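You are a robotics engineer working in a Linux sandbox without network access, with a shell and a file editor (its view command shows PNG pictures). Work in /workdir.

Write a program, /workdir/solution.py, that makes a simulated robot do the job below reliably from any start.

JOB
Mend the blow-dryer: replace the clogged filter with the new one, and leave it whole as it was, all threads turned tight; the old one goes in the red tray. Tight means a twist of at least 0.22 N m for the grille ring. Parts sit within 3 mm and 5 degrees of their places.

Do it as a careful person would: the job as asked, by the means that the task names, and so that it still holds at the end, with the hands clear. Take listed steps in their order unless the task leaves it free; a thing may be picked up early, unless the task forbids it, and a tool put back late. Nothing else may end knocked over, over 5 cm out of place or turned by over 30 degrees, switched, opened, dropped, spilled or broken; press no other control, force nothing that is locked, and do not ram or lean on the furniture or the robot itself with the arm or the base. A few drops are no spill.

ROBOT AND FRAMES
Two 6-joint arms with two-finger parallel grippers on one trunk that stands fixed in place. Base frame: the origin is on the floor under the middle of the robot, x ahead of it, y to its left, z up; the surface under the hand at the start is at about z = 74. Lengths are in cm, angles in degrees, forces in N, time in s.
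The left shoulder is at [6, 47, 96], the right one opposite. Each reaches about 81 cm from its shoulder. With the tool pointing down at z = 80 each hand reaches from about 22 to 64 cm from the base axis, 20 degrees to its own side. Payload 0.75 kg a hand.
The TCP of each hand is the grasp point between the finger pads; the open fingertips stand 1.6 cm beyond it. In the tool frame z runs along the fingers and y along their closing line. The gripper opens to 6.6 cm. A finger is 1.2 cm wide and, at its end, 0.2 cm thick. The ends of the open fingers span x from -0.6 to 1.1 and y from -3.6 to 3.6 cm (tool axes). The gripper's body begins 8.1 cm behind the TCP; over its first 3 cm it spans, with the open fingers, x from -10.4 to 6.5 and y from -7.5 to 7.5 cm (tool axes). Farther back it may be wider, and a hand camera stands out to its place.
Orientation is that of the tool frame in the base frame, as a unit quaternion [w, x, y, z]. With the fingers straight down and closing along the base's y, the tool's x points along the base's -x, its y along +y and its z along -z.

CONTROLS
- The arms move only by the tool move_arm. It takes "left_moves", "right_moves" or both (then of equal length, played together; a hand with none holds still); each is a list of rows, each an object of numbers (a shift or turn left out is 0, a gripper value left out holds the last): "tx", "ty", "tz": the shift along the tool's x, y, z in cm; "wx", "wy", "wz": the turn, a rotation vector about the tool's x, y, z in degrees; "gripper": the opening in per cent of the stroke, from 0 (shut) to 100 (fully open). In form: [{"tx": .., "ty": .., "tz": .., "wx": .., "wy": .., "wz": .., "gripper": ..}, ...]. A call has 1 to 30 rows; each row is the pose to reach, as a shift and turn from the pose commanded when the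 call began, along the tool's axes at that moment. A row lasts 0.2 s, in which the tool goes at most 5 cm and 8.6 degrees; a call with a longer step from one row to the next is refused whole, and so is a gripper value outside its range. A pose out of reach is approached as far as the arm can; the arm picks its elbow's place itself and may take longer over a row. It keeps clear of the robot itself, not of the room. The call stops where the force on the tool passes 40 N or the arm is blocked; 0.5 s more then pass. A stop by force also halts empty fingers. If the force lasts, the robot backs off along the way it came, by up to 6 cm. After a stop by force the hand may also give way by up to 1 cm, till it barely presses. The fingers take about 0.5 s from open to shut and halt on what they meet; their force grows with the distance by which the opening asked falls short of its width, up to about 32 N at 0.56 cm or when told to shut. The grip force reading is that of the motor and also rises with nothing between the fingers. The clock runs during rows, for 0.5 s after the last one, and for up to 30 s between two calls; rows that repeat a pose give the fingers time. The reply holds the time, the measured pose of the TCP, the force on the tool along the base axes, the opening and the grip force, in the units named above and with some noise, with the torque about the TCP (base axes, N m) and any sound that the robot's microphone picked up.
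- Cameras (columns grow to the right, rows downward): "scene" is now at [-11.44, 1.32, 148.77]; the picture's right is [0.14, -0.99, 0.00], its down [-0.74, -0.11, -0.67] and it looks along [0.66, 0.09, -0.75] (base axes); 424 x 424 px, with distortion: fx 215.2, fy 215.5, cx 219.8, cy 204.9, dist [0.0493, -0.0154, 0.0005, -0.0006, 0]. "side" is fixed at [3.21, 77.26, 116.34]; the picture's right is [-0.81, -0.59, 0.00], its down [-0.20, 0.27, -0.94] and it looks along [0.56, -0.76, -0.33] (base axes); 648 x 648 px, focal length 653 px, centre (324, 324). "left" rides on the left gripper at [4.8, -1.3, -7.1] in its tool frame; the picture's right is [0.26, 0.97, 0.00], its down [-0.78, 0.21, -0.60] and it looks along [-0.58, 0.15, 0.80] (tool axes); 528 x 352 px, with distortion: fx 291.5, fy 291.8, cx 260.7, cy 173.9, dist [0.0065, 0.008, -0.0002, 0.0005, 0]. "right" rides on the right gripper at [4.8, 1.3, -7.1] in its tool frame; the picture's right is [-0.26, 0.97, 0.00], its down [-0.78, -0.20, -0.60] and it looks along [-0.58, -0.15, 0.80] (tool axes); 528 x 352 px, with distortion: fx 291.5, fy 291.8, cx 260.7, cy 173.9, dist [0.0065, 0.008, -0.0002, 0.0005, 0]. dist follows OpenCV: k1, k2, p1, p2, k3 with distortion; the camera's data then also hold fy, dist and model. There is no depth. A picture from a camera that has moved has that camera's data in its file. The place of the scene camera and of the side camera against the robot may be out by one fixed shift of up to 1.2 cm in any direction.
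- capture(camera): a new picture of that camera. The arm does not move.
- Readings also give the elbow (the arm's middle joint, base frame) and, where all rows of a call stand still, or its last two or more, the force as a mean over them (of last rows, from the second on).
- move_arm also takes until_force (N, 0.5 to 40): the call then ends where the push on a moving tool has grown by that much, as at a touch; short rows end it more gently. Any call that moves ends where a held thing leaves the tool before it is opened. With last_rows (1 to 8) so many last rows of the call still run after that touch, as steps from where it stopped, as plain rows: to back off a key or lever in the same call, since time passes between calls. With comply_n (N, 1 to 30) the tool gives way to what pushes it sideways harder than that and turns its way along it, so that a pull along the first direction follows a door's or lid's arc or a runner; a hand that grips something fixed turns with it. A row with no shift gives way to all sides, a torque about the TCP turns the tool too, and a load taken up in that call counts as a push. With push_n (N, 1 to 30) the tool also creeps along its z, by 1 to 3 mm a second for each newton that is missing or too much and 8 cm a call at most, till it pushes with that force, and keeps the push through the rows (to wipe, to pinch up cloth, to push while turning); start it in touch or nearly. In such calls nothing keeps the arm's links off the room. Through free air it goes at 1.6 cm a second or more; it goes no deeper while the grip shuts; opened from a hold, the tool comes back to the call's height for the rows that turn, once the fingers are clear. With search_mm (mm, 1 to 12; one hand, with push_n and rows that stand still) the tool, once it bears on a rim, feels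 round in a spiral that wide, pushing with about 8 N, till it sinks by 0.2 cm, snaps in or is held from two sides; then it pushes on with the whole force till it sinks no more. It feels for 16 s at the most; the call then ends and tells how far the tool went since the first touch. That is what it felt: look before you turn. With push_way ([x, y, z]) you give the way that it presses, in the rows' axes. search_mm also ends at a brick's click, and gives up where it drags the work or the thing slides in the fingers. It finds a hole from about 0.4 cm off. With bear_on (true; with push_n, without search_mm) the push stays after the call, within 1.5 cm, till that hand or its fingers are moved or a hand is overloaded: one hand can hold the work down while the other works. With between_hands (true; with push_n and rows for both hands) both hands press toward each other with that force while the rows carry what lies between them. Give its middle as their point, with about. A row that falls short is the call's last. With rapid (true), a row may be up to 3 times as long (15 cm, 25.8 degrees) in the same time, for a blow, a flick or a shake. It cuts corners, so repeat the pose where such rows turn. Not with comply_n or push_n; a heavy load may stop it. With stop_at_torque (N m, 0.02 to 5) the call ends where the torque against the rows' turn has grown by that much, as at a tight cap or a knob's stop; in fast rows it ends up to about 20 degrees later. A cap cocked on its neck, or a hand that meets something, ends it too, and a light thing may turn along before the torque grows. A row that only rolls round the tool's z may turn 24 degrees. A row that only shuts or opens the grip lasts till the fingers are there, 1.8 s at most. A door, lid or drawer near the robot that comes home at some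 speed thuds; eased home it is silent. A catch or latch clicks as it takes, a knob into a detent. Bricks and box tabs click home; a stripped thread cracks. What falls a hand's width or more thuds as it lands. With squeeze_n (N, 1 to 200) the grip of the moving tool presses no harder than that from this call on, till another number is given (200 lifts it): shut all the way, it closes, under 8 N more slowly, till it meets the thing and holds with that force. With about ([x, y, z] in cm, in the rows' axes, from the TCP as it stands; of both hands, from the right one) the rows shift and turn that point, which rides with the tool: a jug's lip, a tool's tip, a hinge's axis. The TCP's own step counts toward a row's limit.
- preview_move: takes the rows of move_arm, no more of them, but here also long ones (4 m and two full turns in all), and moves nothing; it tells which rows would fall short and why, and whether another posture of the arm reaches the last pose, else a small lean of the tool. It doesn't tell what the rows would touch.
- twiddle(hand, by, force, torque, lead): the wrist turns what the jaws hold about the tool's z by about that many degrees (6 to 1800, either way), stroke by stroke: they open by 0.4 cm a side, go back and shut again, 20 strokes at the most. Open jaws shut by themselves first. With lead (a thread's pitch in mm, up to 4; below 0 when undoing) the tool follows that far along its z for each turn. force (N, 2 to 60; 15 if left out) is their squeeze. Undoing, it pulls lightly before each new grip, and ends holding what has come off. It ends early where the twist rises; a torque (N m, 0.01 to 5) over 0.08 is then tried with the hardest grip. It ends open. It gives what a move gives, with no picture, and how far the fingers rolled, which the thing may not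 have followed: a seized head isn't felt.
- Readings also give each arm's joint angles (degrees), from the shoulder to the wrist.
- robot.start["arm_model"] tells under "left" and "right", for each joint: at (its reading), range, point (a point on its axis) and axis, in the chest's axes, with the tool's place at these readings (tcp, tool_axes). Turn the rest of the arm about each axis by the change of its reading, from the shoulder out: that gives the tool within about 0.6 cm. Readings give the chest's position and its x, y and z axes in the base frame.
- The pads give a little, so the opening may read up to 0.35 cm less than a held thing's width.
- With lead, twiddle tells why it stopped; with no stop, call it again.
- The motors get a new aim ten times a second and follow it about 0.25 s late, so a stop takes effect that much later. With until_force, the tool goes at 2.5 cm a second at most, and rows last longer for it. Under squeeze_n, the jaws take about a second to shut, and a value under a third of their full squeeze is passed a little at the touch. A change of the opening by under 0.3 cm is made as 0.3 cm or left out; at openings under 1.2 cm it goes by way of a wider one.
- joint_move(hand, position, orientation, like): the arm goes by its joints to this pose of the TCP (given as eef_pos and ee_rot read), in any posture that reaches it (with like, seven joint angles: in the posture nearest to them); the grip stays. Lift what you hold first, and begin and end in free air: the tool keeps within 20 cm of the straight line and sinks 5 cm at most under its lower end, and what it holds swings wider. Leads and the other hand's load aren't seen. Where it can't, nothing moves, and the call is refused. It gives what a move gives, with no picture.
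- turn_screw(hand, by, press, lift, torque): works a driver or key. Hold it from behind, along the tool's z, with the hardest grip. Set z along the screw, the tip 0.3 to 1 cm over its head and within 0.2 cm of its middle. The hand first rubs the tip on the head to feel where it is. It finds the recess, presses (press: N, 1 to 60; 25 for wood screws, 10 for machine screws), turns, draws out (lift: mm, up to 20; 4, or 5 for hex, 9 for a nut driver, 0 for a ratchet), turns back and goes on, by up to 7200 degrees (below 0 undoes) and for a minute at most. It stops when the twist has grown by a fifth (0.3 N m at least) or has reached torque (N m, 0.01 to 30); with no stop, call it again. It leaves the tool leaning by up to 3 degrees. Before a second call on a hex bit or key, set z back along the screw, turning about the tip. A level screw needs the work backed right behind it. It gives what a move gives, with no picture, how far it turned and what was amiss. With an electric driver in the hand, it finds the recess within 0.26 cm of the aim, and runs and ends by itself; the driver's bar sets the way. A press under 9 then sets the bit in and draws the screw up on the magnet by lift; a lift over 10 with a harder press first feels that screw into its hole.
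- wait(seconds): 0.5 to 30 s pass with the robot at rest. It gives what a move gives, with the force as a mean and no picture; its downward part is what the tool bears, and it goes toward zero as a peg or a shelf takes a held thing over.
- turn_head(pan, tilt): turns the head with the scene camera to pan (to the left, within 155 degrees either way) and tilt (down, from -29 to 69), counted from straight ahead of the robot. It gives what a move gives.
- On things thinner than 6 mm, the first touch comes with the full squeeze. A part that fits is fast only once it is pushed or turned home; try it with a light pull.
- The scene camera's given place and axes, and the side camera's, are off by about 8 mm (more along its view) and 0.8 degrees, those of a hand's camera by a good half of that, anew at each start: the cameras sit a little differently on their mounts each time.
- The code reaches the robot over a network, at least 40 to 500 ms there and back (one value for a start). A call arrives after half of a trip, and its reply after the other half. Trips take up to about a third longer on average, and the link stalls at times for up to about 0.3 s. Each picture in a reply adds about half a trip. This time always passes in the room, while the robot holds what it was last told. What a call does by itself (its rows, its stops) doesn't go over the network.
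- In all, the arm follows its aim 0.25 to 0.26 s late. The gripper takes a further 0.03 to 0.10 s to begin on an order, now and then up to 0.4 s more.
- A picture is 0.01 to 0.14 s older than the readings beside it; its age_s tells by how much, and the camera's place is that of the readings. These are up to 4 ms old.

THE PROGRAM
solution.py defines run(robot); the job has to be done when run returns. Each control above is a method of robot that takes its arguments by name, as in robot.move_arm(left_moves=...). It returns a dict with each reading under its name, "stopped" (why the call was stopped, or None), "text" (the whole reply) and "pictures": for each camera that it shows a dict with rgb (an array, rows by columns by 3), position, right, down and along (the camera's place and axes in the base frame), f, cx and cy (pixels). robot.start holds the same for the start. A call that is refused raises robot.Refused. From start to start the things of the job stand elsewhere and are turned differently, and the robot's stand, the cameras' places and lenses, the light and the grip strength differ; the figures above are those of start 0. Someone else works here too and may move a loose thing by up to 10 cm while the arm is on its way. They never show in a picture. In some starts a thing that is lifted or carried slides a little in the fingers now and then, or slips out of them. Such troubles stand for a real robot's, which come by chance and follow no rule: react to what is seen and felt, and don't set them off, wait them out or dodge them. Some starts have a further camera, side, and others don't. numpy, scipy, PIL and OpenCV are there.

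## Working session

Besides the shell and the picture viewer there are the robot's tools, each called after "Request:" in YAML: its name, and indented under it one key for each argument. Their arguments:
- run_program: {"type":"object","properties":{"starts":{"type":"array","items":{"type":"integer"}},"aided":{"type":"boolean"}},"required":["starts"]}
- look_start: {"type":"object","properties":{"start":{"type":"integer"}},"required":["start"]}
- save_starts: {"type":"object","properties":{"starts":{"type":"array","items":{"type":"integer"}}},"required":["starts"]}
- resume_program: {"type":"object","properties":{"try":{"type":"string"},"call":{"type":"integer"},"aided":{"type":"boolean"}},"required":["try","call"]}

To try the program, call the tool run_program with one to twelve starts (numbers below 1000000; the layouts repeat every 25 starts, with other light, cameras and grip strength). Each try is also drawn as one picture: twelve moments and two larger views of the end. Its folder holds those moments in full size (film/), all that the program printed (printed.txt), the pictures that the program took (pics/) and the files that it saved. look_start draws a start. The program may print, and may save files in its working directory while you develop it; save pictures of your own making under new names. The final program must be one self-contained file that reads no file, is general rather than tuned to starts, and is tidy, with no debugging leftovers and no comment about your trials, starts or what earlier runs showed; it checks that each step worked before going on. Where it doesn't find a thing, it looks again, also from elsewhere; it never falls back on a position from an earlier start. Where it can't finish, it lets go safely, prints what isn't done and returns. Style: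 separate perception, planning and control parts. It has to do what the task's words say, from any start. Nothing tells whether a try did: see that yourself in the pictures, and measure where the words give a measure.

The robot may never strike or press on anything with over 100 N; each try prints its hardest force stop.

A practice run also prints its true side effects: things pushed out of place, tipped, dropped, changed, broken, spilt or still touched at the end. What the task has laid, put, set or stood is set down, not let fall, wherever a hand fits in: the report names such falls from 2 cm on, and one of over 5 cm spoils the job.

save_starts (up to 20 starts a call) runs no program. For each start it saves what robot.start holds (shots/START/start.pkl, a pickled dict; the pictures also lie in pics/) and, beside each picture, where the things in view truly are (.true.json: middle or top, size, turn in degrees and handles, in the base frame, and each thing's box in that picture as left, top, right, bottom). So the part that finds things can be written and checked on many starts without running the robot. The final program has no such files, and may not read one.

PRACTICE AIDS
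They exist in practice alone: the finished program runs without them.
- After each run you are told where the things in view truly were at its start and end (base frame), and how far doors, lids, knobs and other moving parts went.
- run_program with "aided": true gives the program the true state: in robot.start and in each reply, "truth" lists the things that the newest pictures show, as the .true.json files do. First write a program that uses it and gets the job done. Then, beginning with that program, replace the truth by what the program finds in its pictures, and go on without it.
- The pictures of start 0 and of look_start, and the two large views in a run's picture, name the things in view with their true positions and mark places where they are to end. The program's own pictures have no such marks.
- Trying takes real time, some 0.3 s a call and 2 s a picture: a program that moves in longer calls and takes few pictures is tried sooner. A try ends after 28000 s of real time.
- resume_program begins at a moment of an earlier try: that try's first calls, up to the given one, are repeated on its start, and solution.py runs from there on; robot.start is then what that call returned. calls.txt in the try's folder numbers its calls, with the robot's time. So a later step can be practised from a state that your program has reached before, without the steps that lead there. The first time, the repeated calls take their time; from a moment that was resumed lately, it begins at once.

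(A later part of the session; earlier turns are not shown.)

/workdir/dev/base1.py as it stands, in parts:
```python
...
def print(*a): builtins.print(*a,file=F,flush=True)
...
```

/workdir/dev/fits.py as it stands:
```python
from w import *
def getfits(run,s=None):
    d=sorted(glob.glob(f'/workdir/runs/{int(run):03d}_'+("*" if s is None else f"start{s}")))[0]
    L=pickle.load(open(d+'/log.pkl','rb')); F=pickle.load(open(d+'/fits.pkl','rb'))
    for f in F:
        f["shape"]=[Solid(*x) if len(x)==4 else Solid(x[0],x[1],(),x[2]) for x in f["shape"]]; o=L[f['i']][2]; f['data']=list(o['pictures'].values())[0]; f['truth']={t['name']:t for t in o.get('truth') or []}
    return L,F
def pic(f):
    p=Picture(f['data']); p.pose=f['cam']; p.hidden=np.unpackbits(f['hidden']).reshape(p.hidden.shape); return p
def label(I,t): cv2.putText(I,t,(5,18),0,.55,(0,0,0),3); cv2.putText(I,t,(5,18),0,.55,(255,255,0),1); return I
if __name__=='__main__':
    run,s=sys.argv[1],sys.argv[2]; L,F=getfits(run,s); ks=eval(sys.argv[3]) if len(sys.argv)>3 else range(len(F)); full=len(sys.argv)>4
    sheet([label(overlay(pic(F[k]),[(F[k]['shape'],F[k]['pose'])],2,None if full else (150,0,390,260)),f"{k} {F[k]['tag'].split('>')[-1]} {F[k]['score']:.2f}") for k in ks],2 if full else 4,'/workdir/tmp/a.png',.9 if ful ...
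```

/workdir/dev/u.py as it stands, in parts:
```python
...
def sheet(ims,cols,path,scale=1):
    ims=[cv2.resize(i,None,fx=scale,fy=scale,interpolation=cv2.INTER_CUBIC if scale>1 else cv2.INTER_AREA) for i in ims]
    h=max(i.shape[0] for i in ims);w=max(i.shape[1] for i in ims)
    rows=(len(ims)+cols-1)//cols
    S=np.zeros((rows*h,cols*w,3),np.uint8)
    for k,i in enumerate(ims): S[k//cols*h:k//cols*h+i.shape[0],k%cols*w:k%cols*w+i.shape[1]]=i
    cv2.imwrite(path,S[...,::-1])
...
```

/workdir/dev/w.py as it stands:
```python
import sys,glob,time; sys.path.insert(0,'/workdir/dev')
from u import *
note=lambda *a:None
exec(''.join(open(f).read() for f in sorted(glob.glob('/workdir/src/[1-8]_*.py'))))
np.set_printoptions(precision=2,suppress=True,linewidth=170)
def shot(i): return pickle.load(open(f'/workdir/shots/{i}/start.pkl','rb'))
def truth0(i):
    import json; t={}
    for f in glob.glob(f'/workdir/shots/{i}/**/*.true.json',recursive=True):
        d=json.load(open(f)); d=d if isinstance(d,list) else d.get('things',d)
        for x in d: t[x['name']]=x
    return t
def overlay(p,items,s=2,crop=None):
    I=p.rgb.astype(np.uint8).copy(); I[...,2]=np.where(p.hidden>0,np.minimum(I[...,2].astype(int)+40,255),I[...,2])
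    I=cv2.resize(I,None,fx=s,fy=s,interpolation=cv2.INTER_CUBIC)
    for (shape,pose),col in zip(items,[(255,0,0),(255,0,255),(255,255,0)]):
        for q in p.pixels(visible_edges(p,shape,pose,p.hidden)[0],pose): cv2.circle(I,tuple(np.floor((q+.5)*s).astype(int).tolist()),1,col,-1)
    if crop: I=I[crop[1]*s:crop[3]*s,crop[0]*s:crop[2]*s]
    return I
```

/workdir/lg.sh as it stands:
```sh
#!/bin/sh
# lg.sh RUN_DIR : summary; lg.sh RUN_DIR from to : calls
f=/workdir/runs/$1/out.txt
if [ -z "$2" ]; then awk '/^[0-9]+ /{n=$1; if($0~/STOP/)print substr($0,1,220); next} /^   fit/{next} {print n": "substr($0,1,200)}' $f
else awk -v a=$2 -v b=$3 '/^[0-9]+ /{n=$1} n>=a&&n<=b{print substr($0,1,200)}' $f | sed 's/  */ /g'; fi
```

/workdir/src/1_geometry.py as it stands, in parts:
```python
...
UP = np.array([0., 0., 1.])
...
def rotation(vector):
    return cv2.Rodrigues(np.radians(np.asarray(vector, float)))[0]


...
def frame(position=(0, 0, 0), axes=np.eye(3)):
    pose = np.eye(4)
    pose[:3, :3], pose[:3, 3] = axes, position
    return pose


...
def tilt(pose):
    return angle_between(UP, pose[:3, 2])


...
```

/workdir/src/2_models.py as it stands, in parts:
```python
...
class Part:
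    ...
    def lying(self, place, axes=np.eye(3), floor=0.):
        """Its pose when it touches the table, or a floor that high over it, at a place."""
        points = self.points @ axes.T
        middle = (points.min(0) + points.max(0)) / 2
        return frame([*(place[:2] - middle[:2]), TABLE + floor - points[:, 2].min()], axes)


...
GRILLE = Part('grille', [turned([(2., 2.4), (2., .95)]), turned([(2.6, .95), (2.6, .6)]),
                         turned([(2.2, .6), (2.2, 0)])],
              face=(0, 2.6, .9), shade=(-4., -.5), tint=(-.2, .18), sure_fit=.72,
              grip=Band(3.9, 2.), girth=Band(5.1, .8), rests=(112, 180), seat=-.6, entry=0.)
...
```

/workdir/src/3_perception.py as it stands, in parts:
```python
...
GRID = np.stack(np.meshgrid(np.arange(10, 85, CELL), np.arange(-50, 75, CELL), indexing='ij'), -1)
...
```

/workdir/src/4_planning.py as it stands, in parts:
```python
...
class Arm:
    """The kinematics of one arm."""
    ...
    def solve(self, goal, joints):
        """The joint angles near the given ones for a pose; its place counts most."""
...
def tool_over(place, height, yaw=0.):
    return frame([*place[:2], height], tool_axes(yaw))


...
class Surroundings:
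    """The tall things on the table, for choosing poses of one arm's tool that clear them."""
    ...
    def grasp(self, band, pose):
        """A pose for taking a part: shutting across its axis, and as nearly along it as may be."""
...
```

Request:
run_program:
  starts: [23,24,2,4,21,11,1,3]
  aided: true

```text
start 23: the program ran to its end; ended at 500 s after 340 calls; force stops 0; side effects: none; picture: runs/020_start23/film.png
truly, at the start (base frame, cm): new filter middle [53.1, 23.7, 75.2], turned 90.0 degrees; black grille middle [48.1, 10.0, 89.1], turned -90.0 degrees; grille ring middle [48.1, 10.0, 88.4], turned -90.0 degrees; scrap top [50.1, -18.0, 74.4], turned -90.0 degrees; cream dryer housing middle [48.1, 4.4, 81.7], turned -90.0 degrees; wood-handled spoon middle [35.1, 6.0, 74.4], turned -82.0 degrees; red tray middle [50.1, -18.0, 75.3], turned -90.0 degrees
truly, at the end (base frame, cm): new filter middle [48.2, 10.1, 88.7], turned 89.0 degrees; black grille middle [48.2, 10.0, 89.4], turned 149.0 degrees; grille ring middle [48.2, 10.0, 88.7], turned 48.0 degrees; clogged filter middle [49.8, -18.8, 75.6], turned -85.0 degrees; scrap top [50.1, -18.0, 74.4], turned -90.0 degrees; red tray middle [50.1, -18.0, 75.3], turned -90.0 degrees; cream dryer housing middle [48.1, 4.5, 82.0], turned -91.0 degrees; wood-handled spoon middle [35.1, 6.0, 74.4], turned -82.0 degrees
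Setback: the ring slipped out of the fingers.
The dryer is mended, and the clogged filter lies in the tray.

start 24: the program ran to its end; ended at 401 s after 256 calls; force stops 0; side effects: none; picture: runs/020_start24/film.png
truly, at the start (base frame, cm): new filter middle [36.1, 28.5, 75.2], turned 117.0 degrees; black grille middle [48.1, 15.0, 89.1], turned -90.0 degrees; grille ring middle [48.1, 15.0, 88.4], turned -90.0 degrees; scrap top [50.1, -13.0, 74.4], turned -90.0 degrees; cream dryer housing middle [48.1, 9.4, 81.7], turned -90.0 degrees; wood-handled spoon middle [35.1, 11.0, 74.4], turned -82.0 degrees; red tray middle [50.1, -13.0, 75.3], turned -90.0 degrees
truly, at the end (base frame, cm): new filter middle [48.4, 14.7, 88.7], turned 116.0 degrees; black grille middle [48.4, 14.7, 89.4], turned -91.0 degrees; grille ring middle [48.4, 14.7, 88.7], turned 42.0 degrees; clogged filter middle [51.0, -12.4, 75.6], turned -120.0 degrees; scrap top [50.1, -13.0, 74.4], turned -90.0 degrees; cream dryer housing middle [48.1, 9.3, 81.8], turned -91.0 degrees; wood-handled spoon middle [35.1, 11.0, 74.4], turned -82.0 degrees; red tray middle [50.1, -13.0, 75.3], turned -90.0 degrees; leaflet middle [67.7, 26.9, 87.3], turned -78.0 degrees
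The dryer is mended, and the clogged filter lies in the tray.

start 2: the program ran to its end; ended at 390 s after 269 calls; force stops 0; side effects: none; picture: runs/020_start2/film.png
truly, at the start (base frame, cm): new filter middle [31.8, 30.4, 75.2], turned 17.0 degrees; black grille middle [48.1, 10.0, 89.1], turned -90.0 degrees; grille ring middle [48.1, 10.0, 88.4], turned -90.0 degrees; scrap top [50.1, -18.0, 74.4], turned -90.0 degrees; cream dryer housing middle [48.1, 4.4, 81.7], turned -90.0 degrees; wood-handled spoon middle [35.1, 6.0, 74.4], turned -82.0 degrees; leaflet middle [70.9, 14.1, 87.3], turned -91.0 degrees; red tray middle [50.1, -18.0, 75.3], turned -90.0 degrees
truly, at the end (base frame, cm): new filter middle [48.6, 9.7, 88.7], turned 22.0 degrees; black grille middle [48.6, 9.7, 89.4], turned -102.0 degrees; grille ring middle [48.6, 9.7, 88.7], turned 29.0 degrees; clogged filter middle [50.4, -17.2, 75.6], turned -91.0 degrees; scrap top [50.1, -18.0, 74.4], turned -90.0 degrees; red tray middle [50.1, -18.0, 75.3], turned -90.0 degrees; cream dryer housing middle [48.1, 4.3, 81.8], turned -92.0 degrees; wood-handled spoon middle [35.1, 6.0, 74.4], turned -82.0 degrees
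The dryer is mended, and the clogged filter lies in the tray.

start 4: the program ran to its end; ended at 441 s after 330 calls; force stops 0; side effects: none; picture: runs/020_start4/film.png
truly, at the start (base frame, cm): new filter middle [43.3, 32.2, 75.2], turned 160.0 degrees; black grille middle [48.1, 15.0, 89.1], turned -90.0 degrees; grille ring middle [48.1, 15.0, 88.4], turned -90.0 degrees; scrap top [50.1, -13.0, 74.4], turned -90.0 degrees; cream dryer housing middle [48.1, 9.4, 81.7], turned -90.0 degrees; red tray middle [50.1, -13.0, 75.3], turned -90.0 degrees; wood-handled spoon middle [35.1, 11.0, 74.4], turned -82.0 degrees
truly, at the end (base frame, cm): new filter middle [48.5, 14.8, 88.7], turned 158.0 degrees; black grille middle [48.5, 14.7, 89.4], turned -175.0 degrees; grille ring middle [48.5, 14.7, 88.7], turned 43.0 degrees; clogged filter middle [49.4, -12.4, 75.6], turned -90.0 degrees; scrap top [50.1, -13.0, 74.4], turned -90.0 degrees; cream dryer housing middle [48.1, 9.4, 81.8], turned -91.0 degrees; wood-handled spoon middle [35.1, 11.0, 74.4], turned -82.0 degrees; red tray middle [50.1, -13.0, 75.3], turned -90.0 degrees
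The dryer is mended, and the clogged filter lies in the tray.

start 21: the program ran to its end; ended at 421 s after 265 calls; force stops 0; side effects: none; picture: runs/020_start21/film.png
truly, at the start (base frame, cm): new filter middle [43.6, 38.4, 75.2], turned -111.0 degrees; black grille middle [48.1, 20.0, 89.1], turned -90.0 degrees; grille ring middle [48.1, 20.0, 88.4], turned -90.0 degrees; scrap top [50.1, -8.0, 74.4], turned -90.0 degrees; cream dryer housing middle [48.1, 14.4, 81.7], turned -90.0 degrees; wood-handled spoon middle [35.1, 16.0, 74.4], turned -82.0 degrees; red tray middle [50.1, -8.0, 75.3], turned -90.0 degrees
truly, at the end (base frame, cm): new filter middle [48.4, 19.7, 88.7], turned -103.0 degrees; black grille middle [48.5, 19.7, 89.4], turned -129.0 degrees; grille ring middle [48.5, 19.7, 88.7], turned 39.0 degrees; clogged filter middle [50.6, -8.0, 75.6], turned -91.0 degrees; scrap top [50.1, -8.0, 74.4], turned -90.0 degrees; cream dryer housing middle [48.1, 14.3, 81.8], turned -91.0 degrees; wood-handled spoon middle [35.1, 16.0, 74.4], turned -82.0 degrees; red tray middle [50.1, -8.0, 75.3], turned -90.0 degrees
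Setback: the grille was not where it had been seen.
The dryer is mended, and the clogged filter lies in the tray.

start 11: the program ran to its end; ended at 330 s after 195 calls; force stops 0; side effects: none; picture: runs/020_start11/film.png
truly, at the start (base frame, cm): new filter middle [52.7, 35.5, 75.2], turned -11.0 degrees; black grille middle [53.1, 15.0, 89.1], turned -90.0 degrees; grille ring middle [53.1, 15.0, 88.4], turned -90.0 degrees; scrap top [55.1, -13.0, 74.4], turned -90.0 degrees; cream dryer housing middle [53.1, 9.4, 81.7], turned -90.0 degrees; wood-handled spoon middle [40.1, 11.0, 74.4], turned -82.0 degrees; red tray middle [55.1, -13.0, 75.3], turned -90.0 degrees
truly, at the end (base frame, cm): new filter middle [53.5, 15.0, 88.7], turned -10.0 degrees; black grille middle [25.3, 42.8, 75.2], turned -92.0 degrees; grille ring middle [34.3, 27.9, 74.7], turned 52.0 degrees; clogged filter middle [30.4, 2.0, 75.2], turned -91.0 degrees; scrap top [55.1, -13.0, 74.4], turned -90.0 degrees; cream dryer housing middle [53.2, 9.4, 81.9], turned -91.0 degrees; wood-handled spoon middle [40.1, 11.0, 74.4], turned -82.0 degrees; red tray middle [55.1, -13.0, 75.3], turned -90.0 degrees
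Setback: the grille was not where it had been seen.
Setback: the hand cannot get at the grille.
Setback: the hand cannot get at the grille.
Setback: the hand cannot get at the grille.
Setback: the hand cannot get at the grille.
Setback: the hand cannot get at the grille.
Setback: the hand cannot get at the grille.
Setback: the hand cannot get at the grille.
Setback: the hand cannot get at the grille.
Setback: the hand cannot get at the grille.
Setback: the hand cannot get at the grille.
Setback: the hand cannot get at the grille.
Setback: the hand cannot get at the grille.
Setback: the hand cannot get at the grille.
Setback: the hand cannot get at the grille.
Setback: the hand cannot get at the grille.
Stopped: the grille did not get to its place. Not done: fit the grille and tighten the ring, put the clogged filter in the tray.

start 1: the program ran to its end; ended at 399 s after 277 calls; force stops 0; side effects: none; picture: runs/020_start1/film.png
truly, at the start (base frame, cm): new filter middle [44.2, 22.4, 75.2], turned 22.0 degrees; black grille middle [48.1, 10.0, 89.1], turned -90.0 degrees; grille ring middle [48.1, 10.0, 88.4], turned -90.0 degrees; scrap top [50.1, -18.0, 74.4], turned -90.0 degrees; cream dryer housing middle [48.1, 4.4, 81.7], turned -90.0 degrees; wood-handled spoon middle [35.1, 6.0, 74.4], turned -82.0 degrees; red tray middle [50.1, -18.0, 75.3], turned -90.0 degrees
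truly, at the end (base frame, cm): new filter middle [48.5, 9.8, 88.7], turned 51.0 degrees; black grille middle [48.4, 9.7, 89.4], turned -127.0 degrees; grille ring middle [48.4, 9.8, 88.7], turned 59.0 degrees; clogged filter middle [50.3, -18.4, 75.6], turned -89.0 degrees; scrap top [50.1, -18.0, 74.4], turned -90.0 degrees; red tray middle [50.1, -18.0, 75.3], turned -90.0 degrees; cream dryer housing middle [48.1, 4.4, 81.8], turned -91.0 degrees; wood-handled spoon middle [35.1, 6.0, 74.4], turned -82.0 degrees
The dryer is mended, and the clogged filter lies in the tray.

start 3: the program ran to its end; ended at 441 s after 273 calls; force stops 0; side effects: none; picture: runs/020_start3/film.png
truly, at the start (base frame, cm): new filter middle [40.8, 23.1, 75.2], turned 0.0 degrees; black grille middle [48.1, 10.0, 89.1], turned -90.0 degrees; grille ring middle [48.1, 10.0, 88.4], turned -90.0 degrees; scrap top [50.1, -18.0, 74.4], turned -90.0 degrees; cream dryer housing middle [48.1, 4.4, 81.7], turned -90.0 degrees; wood-handled spoon middle [35.1, 6.0, 74.4], turned -82.0 degrees; red tray middle [50.1, -18.0, 75.3], turned -90.0 degrees
truly, at the end (base frame, cm): new filter middle [48.2, 9.7, 88.7], turned 4.0 degrees; black grille middle [48.3, 9.7, 89.4], turned -96.0 degrees; grille ring middle [48.2, 9.7, 88.7], turned 31.0 degrees; clogged filter middle [49.7, -17.2, 75.6], turned -91.0 degrees; scrap top [50.1, -18.0, 74.4], turned -90.0 degrees; red tray middle [50.1, -18.0, 75.3], turned -90.0 degrees; cream dryer housing middle [48.1, 4.4, 81.8], turned -91.0 degrees; wood-handled spoon middle [35.1, 6.0, 74.4], turned -82.0 degrees
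The dryer is mended, and the clogged filter lies in the tray.
```

```bash
cd /workdir; ./lg.sh 020_start11 140 175 | grep -v "fit "| head -40; for s in 23 24 2 4 21 1 3; do echo == $s; grep "rel high\|rel down\|turns\|SETB\|STOP.*held" runs/020_start$s/out.txt | sed 's/  */ /g; s/ne\[[^]]*\]y[-0-9]*t[0-9]*//' | cut -c1-150; done
```

```text
140 224 let_go_at_neck>back_off 4 [53.75 15.12 93.03] q6 33.4 w 2.46 Fz -3.1 Tz -0.03 ne[53.5, 15.0, 88.7]y-10t2 
141 225 find>open 1 [53.77 15.11 93.13] q6 33.4 w 6.58 Fz -2.3 Tz 0.03 ne[53.5, 15.0, 88.7]y-10t2 
seated? [0. 0. 0.] tilt[-0. -0.]
143 230 find>go 18 [27.52 39.61 84.53] q6 20.9 w 6.58 Fz -0.6 Tz 0.05 
seated? [-23.63 23.68 -15.18] tilt[-0.8 -0.5]
145 233 grasp>go 5 [30.43 39.72 79.76] q6 18.3 w 6.58 Fz 2.5 Tz 0.03 
146 234 grasp>open 1 [30.5 39.75 79.73] q6 18.6 w 5.8 Fz 2.3 Tz 0.0 
SETBACK the grille was not where it had been seen
148 238 attempt>back_off 5 [30.69 39.68 84.15] q6 18.1 w 5.8 Fz -4.6 Tz -0.06 
149 239 find>open 1 [30.72 39.71 84.17] q6 17.9 w 6.58 Fz -0.9 Tz 0.01 
151 243 stand_by>cruise 8 [ 31.96 37.54 101.92] q6 20.8 w 6.58 Fz -3.2 Tz -0.03 
153 248 find>go 16 [27.45 41.86 83.99] q6 165.5 w 6.58 Fz 1.5 Tz 0.01 
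seated? [-28.57 26.65 -15.3 ] tilt[-0.2 -4.6]
SETBACK the hand cannot get at the grille
155 252 attempt>back_off 5 [27.65 41.82 88.52] q6 165.2 w 6.58 Fz -4.0 Tz -0.05 
156 254 find>go 8 [26.88 40.21 84.03] q6 139.4 w 6.58 Fz 2.3 Tz -0.06 
seated? [-28.61 26.62 -15.35] tilt[-1.5 -2. ]
SETBACK the hand cannot get at the grille
158 258 attempt>back_off 5 [26.99 40.11 88.36] q6 139.4 w 6.58 Fz -3.5 Tz 0.02 
159 259 find>go 2 [26.83 40.14 84.14] q6 140.0 w 6.58 Fz 2.0 Tz 0.01 
seated? [-28.6 26.62 -15.35] tilt[-1.5 -2.7]
SETBACK the hand cannot get at the grille
161 263 attempt>back_off 5 [26.96 40.08 88.36] q6 139.9 w 6.58 Fz -3.8 Tz -0.02 
162 265 find>go 2 [26.91 40.03 84.11] q6 139.9 w 6.58 Fz 2.0 Tz -0.01 
seated? [-28.54 26.64 -15.33] tilt[-1.9 -3.3]
SETBACK the hand cannot get at the grille
164 268 attempt>back_off 5 [27. 40.04 88.22] q6 139.9 w 6.58 Fz -3.7 Tz -0.01 
165 270 find>go 2 [26.85 40.11 83.94] q6 139.8 w 6.58 Fz 2.8 Tz -0.02 
seated? [-28.58 26.66 -15.35] tilt[-1.3 -2.6]
SETBACK the hand cannot get at the grille
167 274 attempt>back_off 5 [26.97 40.11 87.99] q6 139.7 w 6.58 Fz -4.0 Tz 0.03 
seated? [-28.62 26.64 -15.34] tilt[-1.3 -2.4]
SETBACK the hand cannot get at the grille
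169 278 attempt>back_off 5 [26.93 40.13 92.17] q6 139.7 w 6.58 Fz -3.3 Tz -0.03 
170 280 find>go 4 [27.43 40.59 83.99] q6 152.9 w 6.58 Fz 2.9 Tz -0.01 
seated? [-28.58 26.65 -15.3 ] tilt[-1. -3.3]
SETBACK the hand cannot get at the grille
172 284 attempt>back_off 5 [27.48 40.64 88.03] q6 152.6 w 6.58 Fz -3.8 Tz -0.01 
173 285 find>go 3 [26.91 40.23 83.97] q6 139.6 w 6.58 Fz 3.1 Tz 0.0 
seated? [-28.59 26.65 -15.31] tilt[-1. -2.7]
== 23
58 113 set_aside>set_down 4 [33.33 23.69 77.02] q6 44.5 w 0.83 Fz 1.7 Tz -0.01 gr[32.9, 23.5, 74.7]y59t0 STOP stopped in row 4 (left hand): the held t
SETBACK the ring slipped out of the fingers
rel high [ 0.1 -0.04 2.03] tilt[-0.4 -0.7] [ 0.25 -0. 2.77] tilt[-0.4 -0.6]
rel down [-0.03 0.1 -1.15] tilt[1.1 0.5]
rel high [ 0.07 -0.08 1.54] tilt[ 1.8 -2.6] [0.29 0. 3.11] tilt[ 0.3 -0.1]
rel down [ 0.04 0.04 -0.67] tilt[-0.4 0.4]
rel high [ 0.14 -0.15 4.12] tilt[-0.6 0.4] [ 0.41 -0.01 2.34] tilt[0.2 1.9]
rel down [0.15 0.1 0.82] tilt[0.2 0.7]
rel down [-0. -0.02 0.87] tilt[-1.1 1. ]
rel down [0.02 0.01 0.9 ] tilt[-1.1 1.2]
rel down [-0.01 0.02 1.06] tilt[-5.2 1.4]
rel down [0.02 0.04 1.12] tilt[-8.6 2.6]
rel high [0.12 0.1 2.32] tilt[-0.6 -0.7] [ 0.3 -0.02 2.24] tilt[ 0.8 -3. ]
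rel down [ 0.04 -0.07 0.76] tilt[1.8 1.6]
rel down [0. 0.01 0.84] tilt[1.1 1.8]
rel down [ 0.05 -0.12 0.77] tilt[-0.6 2.8]
rel down [-0.11 -0.03 0.89] tilt[-4. 3.3]
rel down [-0.12 -0.08 0.64] tilt[-5.5 5.1]
rel high [ 0.38 -0.1 2.3 ] tilt[-2.3 -3.4] [ 0.26 -0.02 2.18] tilt[ 1.3 -4.8]
rel down [0.02 0.01 0.8 ] tilt[-1.4 -3.3]
rel down [ 0.02 -0.01 0.75] tilt[-5.7 -4.8]
rel down [-0.1 -0.02 0.7 ] tilt[-12.6 -5.7]
rel high [-0. 0.21 2.2 ] tilt[-0.2 1.2] [ 0.32 -0. 1.95] tilt[0.2 0.3]
rel down [-0.1 0. 0.07] tilt[ 0.6 -2. ]
turns 1.1243999166761989 twist 0.04
turns 0.25203745735571914 twist 0.04
turns -0.026345884246432184 twist 0.59
== 24
rel high [0.01 0.28 1.56] tilt[0.8 1.4] [0.31 0. 2.82] tilt[-0.4 -0.4]
rel down [ 0.01 0.06 -1.12] tilt[1. 1.4]
rel high [-0.02 0.03 2.06] tilt[ 0.1 -0.2] [ 0.42 -0.02 3.1 ] tilt[1.2 1.8]
rel down [ 0.01 0.07 -0.53] tilt[0.3 0.6]
rel high [-0.24 -0.02 2.56] tilt[ 0.3 -0.4] [ 0.4 -0.02 2.01] tilt[0.6 0.1]
rel down [-0.03 -0.01 -0.22] tilt[0. 0.1]
turns 1.1238401754438239 twist 0.02
turns 0.24842040834719992 twist 0.06
turns -0.020487394773374537 twist 0.61
== 2
rel high [-0.04 -0.15 2.86] tilt[-0.6 -0.3] [0.16 0.03 2.82] tilt[-1. -1.9]
rel down [ 0. 0.06 -1.19] tilt[-0.2 0.2]
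rel high [-0. 0.13 2.76] tilt[-0.3 0.1] [0.37 0.05 3.03] tilt[0. 2.]
rel down [ 0.05 -0.02 -0.53] tilt[ 0.2 -0.5]
rel high [-0.2 -0.06 2.14] tilt[0.4 0.6] [0.17 0.01 1.98] tilt[-0.8 -0.9]
rel down [0.08 0. 0.79] tilt[-0.9 -1.6]
rel down [-0.01 0.14 0.07] tilt[-1.4 0.6]
turns 1.1334418222060794 twist 0.06
turns 0.2675682242474894 twist 0.02
turns -0.023963465500603364 twist 0.56
== 4
rel high [-0.23 0.43 1.8 ] tilt[0.3 1. ] [ 0.23 -0.01 2.93] tilt[-0.1 -0.3]
rel down [ 0. 0.08 -1.15] tilt[0.9 0.9]
rel high [-0.19 -0.05 1.63] tilt[ 0.9 -1.6] [ 0.46 -0.03 2.98] tilt[1.7 1. ]
rel down [ 0.07 0.05 -0.15] tilt[ 0.8 -0.7]
rel down [-0.08 -0.07 -0.61] tilt[0. 1.3]
rel high [-0.03 0.11 2.75] tilt[-0.4 0.6] [ 0.29 -0.02 1.99] tilt[0.9 0.3]
rel down [-0. 0.01 0.85] tilt[0.1 0.2]
rel down [-0.04 -0.1 0.5 ] tilt[ 2.8 12.3]
rel high [0.16 0.14 2.18] tilt[-0.7 1.5] [ 0.49 -0.04 1.94] tilt[ 2.1 12.4]
rel down [-0.04 0.07 0.68] tilt[-0.5 4.7]
rel down [-0.07 0.03 0.47] tilt[6.5 7.7]
rel high [ 0.12 -0.08 2.68] tilt[0.3 1.6] [ 0.25 -0.02 2.06] tilt[0.7 0.3]
rel down [-0.05 -0.01 0.8 ] tilt[ 1. -4.5]
rel down [ 0.14 -0.09 0.59] tilt[-1.4 -7.7]
rel down [ 0.05 -0.03 0.62] tilt[-4.4 -7. ]
rel high [ 0.01 -0.07 3.1 ] tilt[ 0.1 -0.7] [ 0.07 -0. 2. ] tilt[-0.4 -9. ]
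rel down [-0.07 -0.07 -0.15] tilt[-0. -1.]
turns 1.1259359997885379 twist 0.03
turns 0.2506151486711179 twist 0.06
turns -0.015093005325571732 twist 0.61
== 21
rel high [-0.08 0.01 2. ] tilt[0. 0.1] [0.2 0. 2.84] tilt[-0.5 -0.7]
rel down [-0.12 0.02 -1.16] tilt[0.3 1.6]
SETBACK the grille was not where it had been seen
rel high [0.13 0.25 1.87] tilt[-0.6 0.3] [ 0.49 -0.02 3.06] tilt[1.6 2.7]
rel down [ 0.01 0.06 -0.11] tilt[ 0.9 -1. ]
rel down [-0.05 -0.1 -0.54] tilt[0.9 1.4]
rel high [ 0.06 -0.02 2.75] tilt[-0.4 0.6] [ 0.38 -0. 1.91] tilt[0. 0.5]
rel down [0.01 0.04 0.83] tilt[0.4 0.2]
rel down [-0.11 -0.11 0.54] tilt[2.2 9. ]
rel high [0.2 0.08 2.44] tilt[-0.1 1.3] [ 0.54 -0.02 1.87] tilt[0.7 9.5]
rel down [-0.05 0.01 -0.27] tilt[-0.6 0.5]
turns 1.1263525635116505 twist 0.1
turns 0.25257012674943646 twist 0.05
turns -0.035888778439434874 twist 0.6
== 1
rel high [-0. -0.05 1.76] tilt[0.2 1.4] [ 0.3 -0. 3.17] tilt[-0.5 0.7]
rel down [ 0.04 0.06 -1.18] tilt[ 0.4 -0.7]
rel high [ 0.01 -0.12 1.46] tilt[1.1 0.2] [0.24 0. 3.21] tilt[0.9 1.2]
rel down [ 0.04 -0.02 -0.59] tilt[-1.7 0.9]
rel high [0.03 0.06 2.56] tilt[-0.7 1. ] [ 0.25 -0. 1.87] tilt[-0.2 0.4]
rel down [0.01 0.04 0.88] tilt[-0.2 -1. ]
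rel down [ 0.09 -0.05 0.64] tilt[-4.3 -5.9]
rel down [-0.04 -0.06 0.61] tilt[-7.5 -4.8]
rel high [ 0.14 -0.08 2.31] tilt[-3.3 -2.9] [ 0.13 -0.02 1.81] tilt[ 0.9 -7.3]
rel down [-0.07 0.01 0.09] tilt[-2.2 -0.6]
turns 1.1279002447890305 twist 0.07
turns 0.2553659172680963 twist 0.03
turns -0.07065567944831681 twist 0.59
== 3
rel high [-0.09 0.12 1.51] tilt[0.2 0.7] [0.11 0.02 2.7 ] tilt[-0.9 -1. ]
rel down [-0.09 0.03 -1.18] tilt[0.6 1.3]
rel high [0.12 0.17 1.9 ] tilt[-0.3 -0.6] [0.18 0.02 3.07] tilt[0.6 0.7]
rel down [ 0.09 -0.07 -0.58] tilt[0.5 1.6]
rel high [0.09 0.12 2.51] tilt[-0.1 0.8] [0.25 0.01 1.93] tilt[-1. -1.]
rel down [-0.02 -0.01 0.85] tilt[-0.2 -0.9]
rel down [-0. -0. -0.23] tilt[0.2 0.1]
turns 1.1302646587823282 twist 0.09
turns 0.26191373861702527 twist 0.04
turns -0.027764234793226483 twist 0.54
```

```bash
cd /workdir/dev && python - <<'P'
from w import *
S=shot(11)
for side in ('left','right'):
  arm=Arm(S,side); print(arm.limits)
  dryer=frame([53.1,15,88.5]); su=Surroundings(np.ones(GRID.shape[:2],bool),dryer,arm)
  for d in (16,18,20,22,24,26,28,50,56,58,60,62,64,66,68):
    place=arm.shoulder+rotation(-np.sign(arm.shoulder[1])*10*UP)@[d,0,0]
    row=[]
    for z in (76,79,84,95):
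        j=arm.solve(tool_over(place,z),np.array([0,30,90,0,60,0.])); row.append(j[[1,2,4]].round())
    g=su.grasp(GRILLE.grip,GRILLE.lying(place))
    print(d,*row,None if g is None else round(tilt(g)))
  break
P
```

```text
[[-175.  175.]
 [-104.   70.]
 [   2.  178.]
 [-175.  175.]
 [   4.  126.]
 [-175.  175.]]
16 [  6. 161.  13.] [ -4. 160.  24.] [-19. 157.  42.] [-36. 143.  73.] None
18 [  8. 157.  15.] [ -1. 156.  25.] [-15. 153.  41.] [-31. 140.  71.] None
20 [ 10. 153.  18.] [  1. 152.  26.] [-11. 150.  41.] [-27. 137.  70.] None
22 [ 12. 149.  20.] [  4. 148.  28.] [ -7. 146.  41.] [-22. 134.  68.] 180
24 [ 13. 145.  22.] [  7. 144.  29.] [ -4. 142.  42.] [-18. 131.  68.] 180
26 [ 15. 140.  24.] [  9. 140.  31.] [ -0. 138.  43.] [-14. 127.  67.] 180
28 [ 17. 136.  26.] [ 11. 136.  33.] [  3. 134.  44.] [-11. 123.  67.] 180
50 [45. 80. 55.] [42. 80. 59.] [37. 78. 65.] [30. 67. 82.] 180
56 [57. 56. 67.] [54. 56. 71.] [50. 53. 77.] [48. 36. 96.] 180
58 [62. 45. 73.] [59. 44. 76.] [56. 41. 83.] [ 54.  25. 101.] 180
60 [71. 27. 82.] [69. 26. 85.] [69. 16. 95.] [ 67.   0. 113.] 170
62 [84.  0. 96.] [82. -0. 98.] [ 77.  -0. 103.] [ 67.  -0. 113.] 170
64 [84.  0. 96.] [82.  0. 98.] [ 77.   0. 103.] [ 68.  -0. 112.] 160
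66 [84. -0. 96.] [82. -0. 98.] [ 77.  -0. 103.] [ 69.   0. 111.] 150
68 [84. -0. 96.] [81.  0. 99.] [ 77.   0. 103.] [ 69.  -0. 111.] 150
```

```bash
cd /workdir && for s in 4 21 1 23; do echo == $s; awk '/^rel high/{c++} c>=3&&c<=4' runs/020_start$s/out.txt | grep -v "fit " | sed 's/  */ /g; s/ne\[[^]]*\]y[-0-9]*t[0-9]*//' | cut -c1-170 | head -24; done
```

```text
== 4
rel high [-0.03 0.11 2.75] tilt[-0.4 0.6] [ 0.29 -0.02 1.99] tilt[0.9 0.3]
195 258 insert>settle 2 [48.73 14.74 91.95] q6 37.4 w 5.94 Fz 1.7 Tz 0.0  bl[48.4, 14.9, 89.4]y-113t2 gr[48.5, 15.0, 90.7]y48t2 
rel low [-0.03 -0. 1.3 ] tilt[0. 0.1]
197 259 feel_down>trim 1 [48.71 14.79 91.51] q6 37.5 w 5.94 Fz 2.5 Tz 0.02  bl[48.4, 14.9, 89.4]y-113t2 gr[48.4, 15.0, 90.2]y48t2 
198 260 feel_down>trim 1 [48.79 14.71 91.47] q6 37.5 w 5.94 Fz 3.7 Tz 0.05  bl[48.5, 14.8, 89.4]y-113t2 gr[48.5, 14.9, 90.2]y48t2 
199 261 feel_down>trim 1 [48.77 14.7 91.46] q6 37.5 w 5.94 Fz 6.0 Tz 0.0  bl[48.5, 14.8, 89.4]y-113t2 gr[48.5, 14.9, 90.2]y48t2 
rel down [-0. 0.01 0.85] tilt[0.1 0.2]
201 263 insert>turn 4 [48.85 14.41 91.08] q6 16.1 w 5.93 Fz 3.3 Tz 0.06  bl[48.5, 14.8, 89.4]y-124t2 gr[48.6, 14.7, 89.8]y29t14 
202 264 feel_down>trim 1 [48.84 14.38 91.07] q6 15.9 w 5.93 Fz 7.3 Tz 0.04  bl[48.5, 14.7, 89.4]y-125t2 gr[48.6, 14.7, 89.8]y29t14 
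rel down [-0.04 -0.1 0.5 ] tilt[ 2.8 12.3]
204 265 insert>back_off 2 [48.85 14.31 92.83] q6 15.9 w 5.93 Fz -3.1 Tz 0.03  bl[48.3, 14.7, 89.4]y-124t2 gr[48.6, 14.7, 91.6]y29t15 
205 267 insert>go 5 [48.63 14.51 92.94] q6 43.1 w 5.93 Fz -0.5 Tz 0.0  bl[48.3, 14.7, 89.4]y-124t2 gr[48.6, 14.8, 91.5]y50t2 
rel high [0.16 0.14 2.18] tilt[-0.7 1.5] [ 0.49 -0.04 1.94] tilt[ 2.1 12.4]
207 268 insert>settle 1 [48.52 14.35 92.04] q6 44.7 w 5.93 Fz 0.0 Tz 0.02  bl[48.3, 14.7, 89.4]y-124t2 gr[48.6, 14.7, 90.6]y50t2 
rel low [ 0.1 -0.03 1.22] tilt[-0.2 -0.1]
209 269 feel_down>trim 1 [48.45 14.37 91.59] q6 44.9 w 5.93 Fz 4.0 Tz -0.02  bl[48.3, 14.7, 89.4]y-124t2 gr[48.5, 14.8, 90.2]y50t2 
210 270 feel_down>trim 1 [48.38 14.37 91.44] q6 44.9 w 5.94 Fz 5.3 Tz 0.03  bl[48.3, 14.7, 89.4]y-124t2 gr[48.4, 14.8, 90.1]y51t5 
rel down [-0.04 0.07 0.68] tilt[-0.5 4.7]
212 272 insert>turn 4 [48.42 14.15 91.22] q6 23.7 w 5.92 Fz 3.9 Tz 0.07  bl[48.4, 14.6, 89.4]y-138t2 gr[48.5, 14.6, 89.9]y31t12 
213 273 feel_down>trim 1 [48.42 14.13 91.22] q6 23.5 w 5.92 Fz 6.7 Tz 0.01  bl[48.4, 14.6, 89.4]y-139t2 gr[48.5, 14.6, 89.8]y31t12 
rel down [-0.07 0.03 0.47] tilt[6.5 7.7]
215 274 insert>back_off 2 [47.87 14.13 92.46] q6 23.4 w 5.92 Fz -4.3 Tz -0.04  bl[48.2, 14.7, 89.4]y-140t1 gr[47.9, 14.6, 91.1]y31t13 
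217 278 hover>go 15 [32.3 26.59 80.43] q6 88.2 w 5.92 Fz 2.3 Tz 0.08 gr[32.8, 27.2, 79.1]y52t2 
219 280 set_aside>set_down 4 [32.25 26.51 77.23] q6 98.4 w 5.92 Fz 1.3 Tz 0.11 gr[32.9, 27.1, 75.9]y52t2 
== 21
rel high [ 0.06 -0.02 2.75] tilt[-0.4 0.6] [ 0.38 -0. 1.91] tilt[0. 0.5]
176 271 insert>settle 2 [48.82 19.96 91.99] q6 31.7 w 5.92 Fz 1.4 Tz -0.04  bl[48.4, 20.0, 89.4]y-127t2 gr[48.6, 20.1, 90.7]y48t2 
rel low [ 0.03 -0.01 1.35] tilt[ 0.2 -0. ]
178 273 feel_down>trim 1 [48.81 20.01 91.44] q6 31.9 w 5.94 Fz 3.1 Tz 0.03  bl[48.4, 20.0, 89.4]y-127t2 gr[48.5, 20.1, 90.2]y48t2 
179 274 feel_down>trim 1 [48.8 19.97 91.43] q6 32.0 w 5.92 Fz 6.6 Tz 0.03  bl[48.4, 20.0, 89.4]y-127t2 gr[48.5, 20.1, 90.2]y48t2 
rel down [0.01 0.04 0.83] tilt[0.4 0.2]
181 276 insert>turn 4 [48.78 19.61 91.24] q6 10.7 w 5.92 Fz 6.7 Tz 0.05  bl[48.4, 19.9, 89.4]y-130t2 gr[48.5, 19.9, 90.0]y28t7 
182 277 feel_down>trim 1 [48.78 19.59 91.1 ] q6 10.4 w 5.92 Fz 8.0 Tz 0.06  bl[48.4, 19.9, 89.4]y-130t2 gr[48.5, 19.8, 89.9]y28t11 
rel down [-0.11 -0.11 0.54] tilt[2.2 9. ]
184 279 insert>back_off 2 [48.8 19.64 92.51] q6 10.2 w 5.92 Fz -3.0 Tz -0.01  bl[48.4, 19.9, 89.4]y-129t2 gr[48.5, 19.9, 91.3]y28t12 
185 281 insert>go 5 [48.84 19.82 93.03] q6 35.6 w 5.92 Fz 0.6 Tz -0.03  bl[48.4, 19.9, 89.4]y-129t2 gr[48.7, 20.0, 91.8]y49t2 
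rel high [0.2 0.08 2.44] tilt[-0.1 1.3] [ 0.54 -0.02 1.87] tilt[0.7 9.5]
187 282 insert>settle 1 [48.53 19.73 91.78] q6 36.7 w 5.92 Fz 1.3 Tz 0.0  bl[48.4, 19.9, 89.4]y-129t2 gr[48.4, 19.9, 90.5]y49t1 
rel low [-0.07 0.01 1.14] tilt[-0.5 0.4]
189 284 feel_down>trim 1 [48.51 19.7 91.11] q6 37.0 w 5.92 Fz 1.3 Tz 0.01  bl[48.4, 19.9, 89.4]y-129t2 gr[48.4, 19.9, 89.8]y49t1 
190 285 feel_down>trim 1 [48.47 19.77 90.46] q6 36.8 w 5.92 Fz 1.2 Tz 0.02  bl[48.3, 19.9, 89.4]y-129t2 gr[48.4, 19.9, 89.2]y49t2 
191 286 feel_down>trim 1 [48.49 19.71 90.36] q6 36.9 w 5.92 Fz 10.6 Tz 0.05  bl[48.3, 19.9, 89.4]y-129t2 gr[48.4, 19.9, 89.1]y49t2 
rel down [-0.05 0.01 -0.27] tilt[-0.6 0.5]
193 288 let_go_at_neck>release 3 [48.49 19.67 90.37] q6 36.9 w 6.6 Fz -0.5 Tz -0.04  bl[48.4, 19.9, 89.4]y-129t2 gr[48.4, 19.9, 89.1]y49t2 
194 290 let_go_at_neck>back_off 4 [48.11 19.63 92.69] q6 36.9 w 6.6 Fz -3.1 Tz -0.01  bl[48.4, 19.9, 89.4]y-129t2 gr[48.4, 19.9, 89.1]y49t2 
seated? [-0.12 0. 0.24] tilt[-1. 1.2]
196 295 tighten_stroke>grip_ring 21 [48.05 19.71 92.65] q6 164.8 w 6.6 Fz -1.5 Tz -0.06  bl[48.4, 19.9, 89.4]y-129t2 gr[48.4, 19.9, 89.1]y49t2 
198 297 grip_ring>settle 1 [48.63 19.57 91.93] q6 164.8 w 6.6 Fz 2.2 Tz 0.01  bl[48.4, 19.9, 89.4]y-129t2 gr[48.4, 19.9, 89.1]y49t2 
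199 298 settle>trim 1 [48.5 19.73 91.74] q6 164.9 w 6.6 Fz 0.9 Tz -0.02  bl[48.4, 19.9, 89.4]y-129t2 gr[48.4, 19.9, 89.1]y49t2 
== 1
rel high [0.03 0.06 2.56] tilt[-0.7 1. ] [ 0.25 -0. 1.87] tilt[-0.2 0.4]
185 261 insert>settle 1 [48.65 10.4 91.84] q6 40.6 w 5.86 Fz 0.6 Tz -0.01  bl[48.5, 9.9, 89.4]y-89t1 gr[48.3, 10.0, 90.4]y54t2 
rel low [-0.06 0.09 1.13] tilt[-0. 0.4]
187 262 feel_down>trim 1 [48.7 10.35 91.58] q6 40.8 w 5.86 Fz 8.3 Tz 0.01  bl[48.5, 9.9, 89.4]y-89t2 gr[48.4, 9.9, 90.2]y54t1 
rel down [0.01 0.04 0.88] tilt[-0.2 -1. ]
189 264 insert>turn 4 [48.71 10.17 91.34] q6 19.3 w 5.86 Fz 5.8 Tz 0.02  bl[48.4, 9.7, 89.4]y-108t2 gr[48.4, 9.8, 90.0]y33t5 
190 265 feel_down>trim 1 [48.72 10.1 91.31] q6 19.0 w 5.86 Fz 5.5 Tz 0.03  bl[48.5, 9.7, 89.4]y-108t2 gr[48.5, 9.7, 89.9]y32t5 
rel down [ 0.09 -0.05 0.64] tilt[-4.3 -5.9]
192 267 insert>turn 4 [48.57 10.05 91.25] q6 -2.6 w 5.86 Fz 14.4 Tz 0.12  bl[48.3, 9.7, 89.4]y-127t2 gr[48.3, 9.7, 89.9]y11t7 
rel down [-0.04 -0.06 0.61] tilt[-7.5 -4.8]
194 269 insert>back_off 2 [48.62 10.06 93.28] q6 -2.7 w 5.86 Fz -2.5 Tz -0.04  bl[48.3, 9.7, 89.4]y-127t2 gr[48.4, 9.7, 91.9]y11t7 
195 272 insert>go 12 [48.9 10.24 92.93] q6 69.1 w 5.86 Fz -2.3 Tz 0.02  bl[48.3, 9.7, 89.4]y-127t2 gr[48.5, 9.7, 91.5]y84t3 
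rel high [ 0.14 -0.08 2.31] tilt[-3.3 -2.9] [ 0.13 -0.02 1.81] tilt[ 0.9 -7.3]
197 273 insert>settle 1 [49.03 10.39 92.73] q6 69.1 w 5.86 Fz -1.3 Tz -0.02  bl[48.3, 9.7, 89.4]y-127t2 gr[48.7, 9.8, 91.3]y84t3 
198 274 settle>trim 1 [48.85 10.37 91.99] q6 69.2 w 5.86 Fz 1.6 Tz -0.04  bl[48.3, 9.7, 89.4]y-127t2 gr[48.5, 9.8, 90.6]y84t2 
rel low [0.08 0.04 1.24] tilt[-2.1 -2.1]
200 275 feel_down>trim 1 [48.69 10.34 90.95] q6 69.2 w 5.86 Fz 0.0 Tz 0.0  bl[48.3, 9.8, 89.4]y-127t2 gr[48.3, 9.8, 89.5]y84t1 
201 276 feel_down>trim 1 [48.7 10.33 90.77] q6 69.0 w 5.86 Fz 10.5 Tz -0.08  bl[48.3, 9.8, 89.4]y-127t2 gr[48.3, 9.8, 89.4]y84t1 
rel down [-0.07 0.01 0.09] tilt[-2.2 -0.6]
203 278 let_go_at_neck>release 3 [48.74 10.35 90.46] q6 69.0 w 6.59 Fz 1.4 Tz -0.04  bl[48.5, 9.7, 89.4]y-126t2 gr[48.4, 9.7, 89.1]y84t2 
204 280 let_go_at_neck>back_off 4 [49.07 10.48 92.74] q6 69.1 w 6.59 Fz -3.5 Tz 0.01  bl[48.5, 9.7, 89.4]y-126t2 gr[48.4, 9.7, 89.1]y84t2 
seated? [-0.07 -0.2 0.2 ] tilt[1.6 1.3]
206 284 tighten_stroke>grip_ring 14 [48.44 10.65 92.82] q6 163.8 w 6.59 Fz 1.4 Tz -0.02  bl[48.5, 9.7, 89.4]y-126t2 gr[48.4, 9.7, 89.1]y84t2 
208 285 grip_ring>settle 1 [48.59 10.32 92.44] q6 164.6 w 6.59 Fz -1.9 Tz -0.01  bl[48.5, 9.7, 89.4]y-126t2 gr[48.4, 9.7, 89.1]y84t2 
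== 23
rel high [ 0.14 -0.15 4.12] tilt[-0.6 0.4] [ 0.41 -0.01 2.34] tilt[0.2 1.9]
185 276 insert>settle 4 [49.06 10.92 92.1 ] q6 39.0 w 5.84 Fz 0.7 Tz 0.01  bl[48.7, 10.1, 89.4]y-92t2 gr[48.7, 10.4, 90.5]y58t5 
rel low [0.19 0.05 1.22] tilt[0.6 0.7]
187 277 feel_down>trim 1 [48.99 10.92 91.74] q6 39.0 w 5.84 Fz 5.9 Tz 0.02  bl[48.6, 10.0, 89.4]y-92t2 gr[48.6, 10.5, 90.1]y58t5 
188 278 feel_down>trim 1 [49.01 10.85 91.7 ] q6 39.0 w 5.84 Fz 14.0 Tz -0.04  bl[48.7, 10.0, 89.4]y-92t2 gr[48.6, 10.4, 90.1]y58t5 
rel down [0.15 0.1 0.82] tilt[0.2 0.7]
190 280 insert>turn 4 [48.82 10.58 91.67] q6 17.8 w 5.84 Fz 10.5 Tz 0.13  bl[48.4, 9.8, 89.4]y-104t2 gr[48.5, 10.2, 90.1]y37t6 
rel down [-0. -0.02 0.87] tilt[-1.1 1. ]
192 282 insert>turn 4 [48.74 10.48 91.67] q6 -3.9 w 5.84 Fz 12.4 Tz 0.11  bl[48.4, 9.8, 89.4]y-109t2 gr[48.4, 10.2, 90.1]y15t5 
rel down [0.02 0.01 0.9 ] tilt[-1.1 1.2]
194 285 insert>turn 4 [48.53 10.37 91.6 ] q6 -26.0 w 5.87 Fz 15.8 Tz 0.08  bl[48.3, 9.8, 89.4]y-112t2 gr[48.3, 10.1, 90.0]y-6t7 
rel down [-0.01 0.02 1.06] tilt[-5.2 1.4]
196 287 insert>turn 4 [48.43 10.27 91.54] q6 -48.2 w 5.87 Fz 7.6 Tz 0.07  bl[48.2, 9.7, 89.4]y-114t2 gr[48.3, 10.1, 90.0]y-28t10 
rel down [0.02 0.04 1.12] tilt[-8.6 2.6]
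198 289 insert>back_off 2 [48.3 10.36 92.8 ] q6 -48.5 w 5.87 Fz -2.3 Tz 0.04  bl[48.2, 9.7, 89.4]y-114t2 gr[48.2, 10.1, 91.3]y-29t10 
199 292 insert>go 11 [48.68 10.35 93.16] q6 40.5 w 5.87 Fz 0.0 Tz 0.01  bl[48.2, 9.7, 89.4]y-114t2 gr[48.3, 10.0, 91.6]y58t2 
rel high [0.12 0.1 2.32] tilt[-0.6 -0.7] [ 0.3 -0.02 2.24] tilt[ 0.8 -3. ]
201 293 insert>settle 1 [48.61 10.31 92.26] q6 40.6 w 5.87 Fz 0.0 Tz 0.02  bl[48.2, 9.7, 89.4]y-114t2 gr[48.3, 10.0, 90.7]y58t1 
rel low [0.06 0.02 1.37] tilt[0.6 0.1]
203 295 feel_down>trim 1 [48.64 10.23 92.05] q6 40.6 w 5.87 Fz 1.4 Tz 0.01  bl[48.2, 9.7, 89.4]y-114t2 gr[48.3, 9.9, 90.5]y58t1 
204 296 feel_down>trim 1 [48.64 10.22 91.73] q6 40.6 w 5.87 Fz 1.1 Tz 0.01  bl[48.2, 9.7, 89.4]y-114t2 gr[48.3, 9.9, 90.2]y58t1 
205 296 feel_down>trim 1 [48.62 10.2 91.68] q6 40.6 w 5.87 Fz 11.8 Tz -0.04  bl[48.2, 9.7, 89.4]y-114t2 gr[48.2, 9.8, 90.1]y58t1 
rel down [ 0.04 -0.07 0.76] tilt[1.8 1.6]
207 299 insert>turn 4 [48.57 10.19 91.67] q6 19.6 w 5.87 Fz 15.8 Tz 0.09  bl[48.1, 9.7, 89.4]y-124t2 gr[48.2, 9.9, 90.1]y37t2 
```

```bash
cd /workdir && awk '/^rel high/{c++} c==3' runs/020_start4/out.txt | grep "fit " | head; cd dev; python - <<'P'
from fits import *
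L,F=getfits(20,4)
ks=[k for k,f in enumerate(F) if 'insert' in f['tag'] and len(f['shape'])==5][:6]
sheet([label(overlay(pic(F[k]),[(F[k]['shape'],F[k]['pose'])],2),f"{k} {F[k]['score']:.2f}") for k in ks[:4]],2,'/workdir/tmp/a.png',.9)
P
```

```text
   fit 103 pic 196 best_fit 1 0.85 [48.37 14.73 89.97] tilt[-0.   1.8] d [ 0.   -0.02 -0.  ]
   fit 104 pic 196 track_dryer 5 0.71 [48.36 14.73 88.67] tilt[-0.1  1.7] d [-0.    0.01  0.04]
   fit 105 pic 200 best_fit 1 0.85 [48.4  14.7  89.51] tilt[0.3 2. ] d [-0.   -0.02 -0.01]
   fit 106 pic 200 track_dryer 5 0.72 [48.38 14.69 88.66] tilt[0.2 1.7] d [ 0.02 -0.04 -0.01]
   fit 107 pic 203 best_fit 1 0.76 [48.31 14.52 89.14] tilt[ 3.1 13.9] d [-0.18  0.03  0.07]
   fit 108 pic 203 best_fit 1 0.76 [48.3  14.52 89.14] tilt[ 3.1 13.9] d [-0.18  0.03  0.07]
   fit 109 pic 203 track_dryer 5 0.87 [48.33 14.62 88.65] tilt[0.2 1.7] d [-0.05 -0.07 -0.01]
   fit 110 pic 206 best_fit 1 0.93 [48.49 14.54 90.94] tilt[0.5 2.5] d [-0.01 -0.04 -0.01]
   fit 111 pic 206 track_dryer 5 0.78 [48.28 14.45 88.77] tilt[1.1 1. ] d [-0.04 -0.17  0.12]
```

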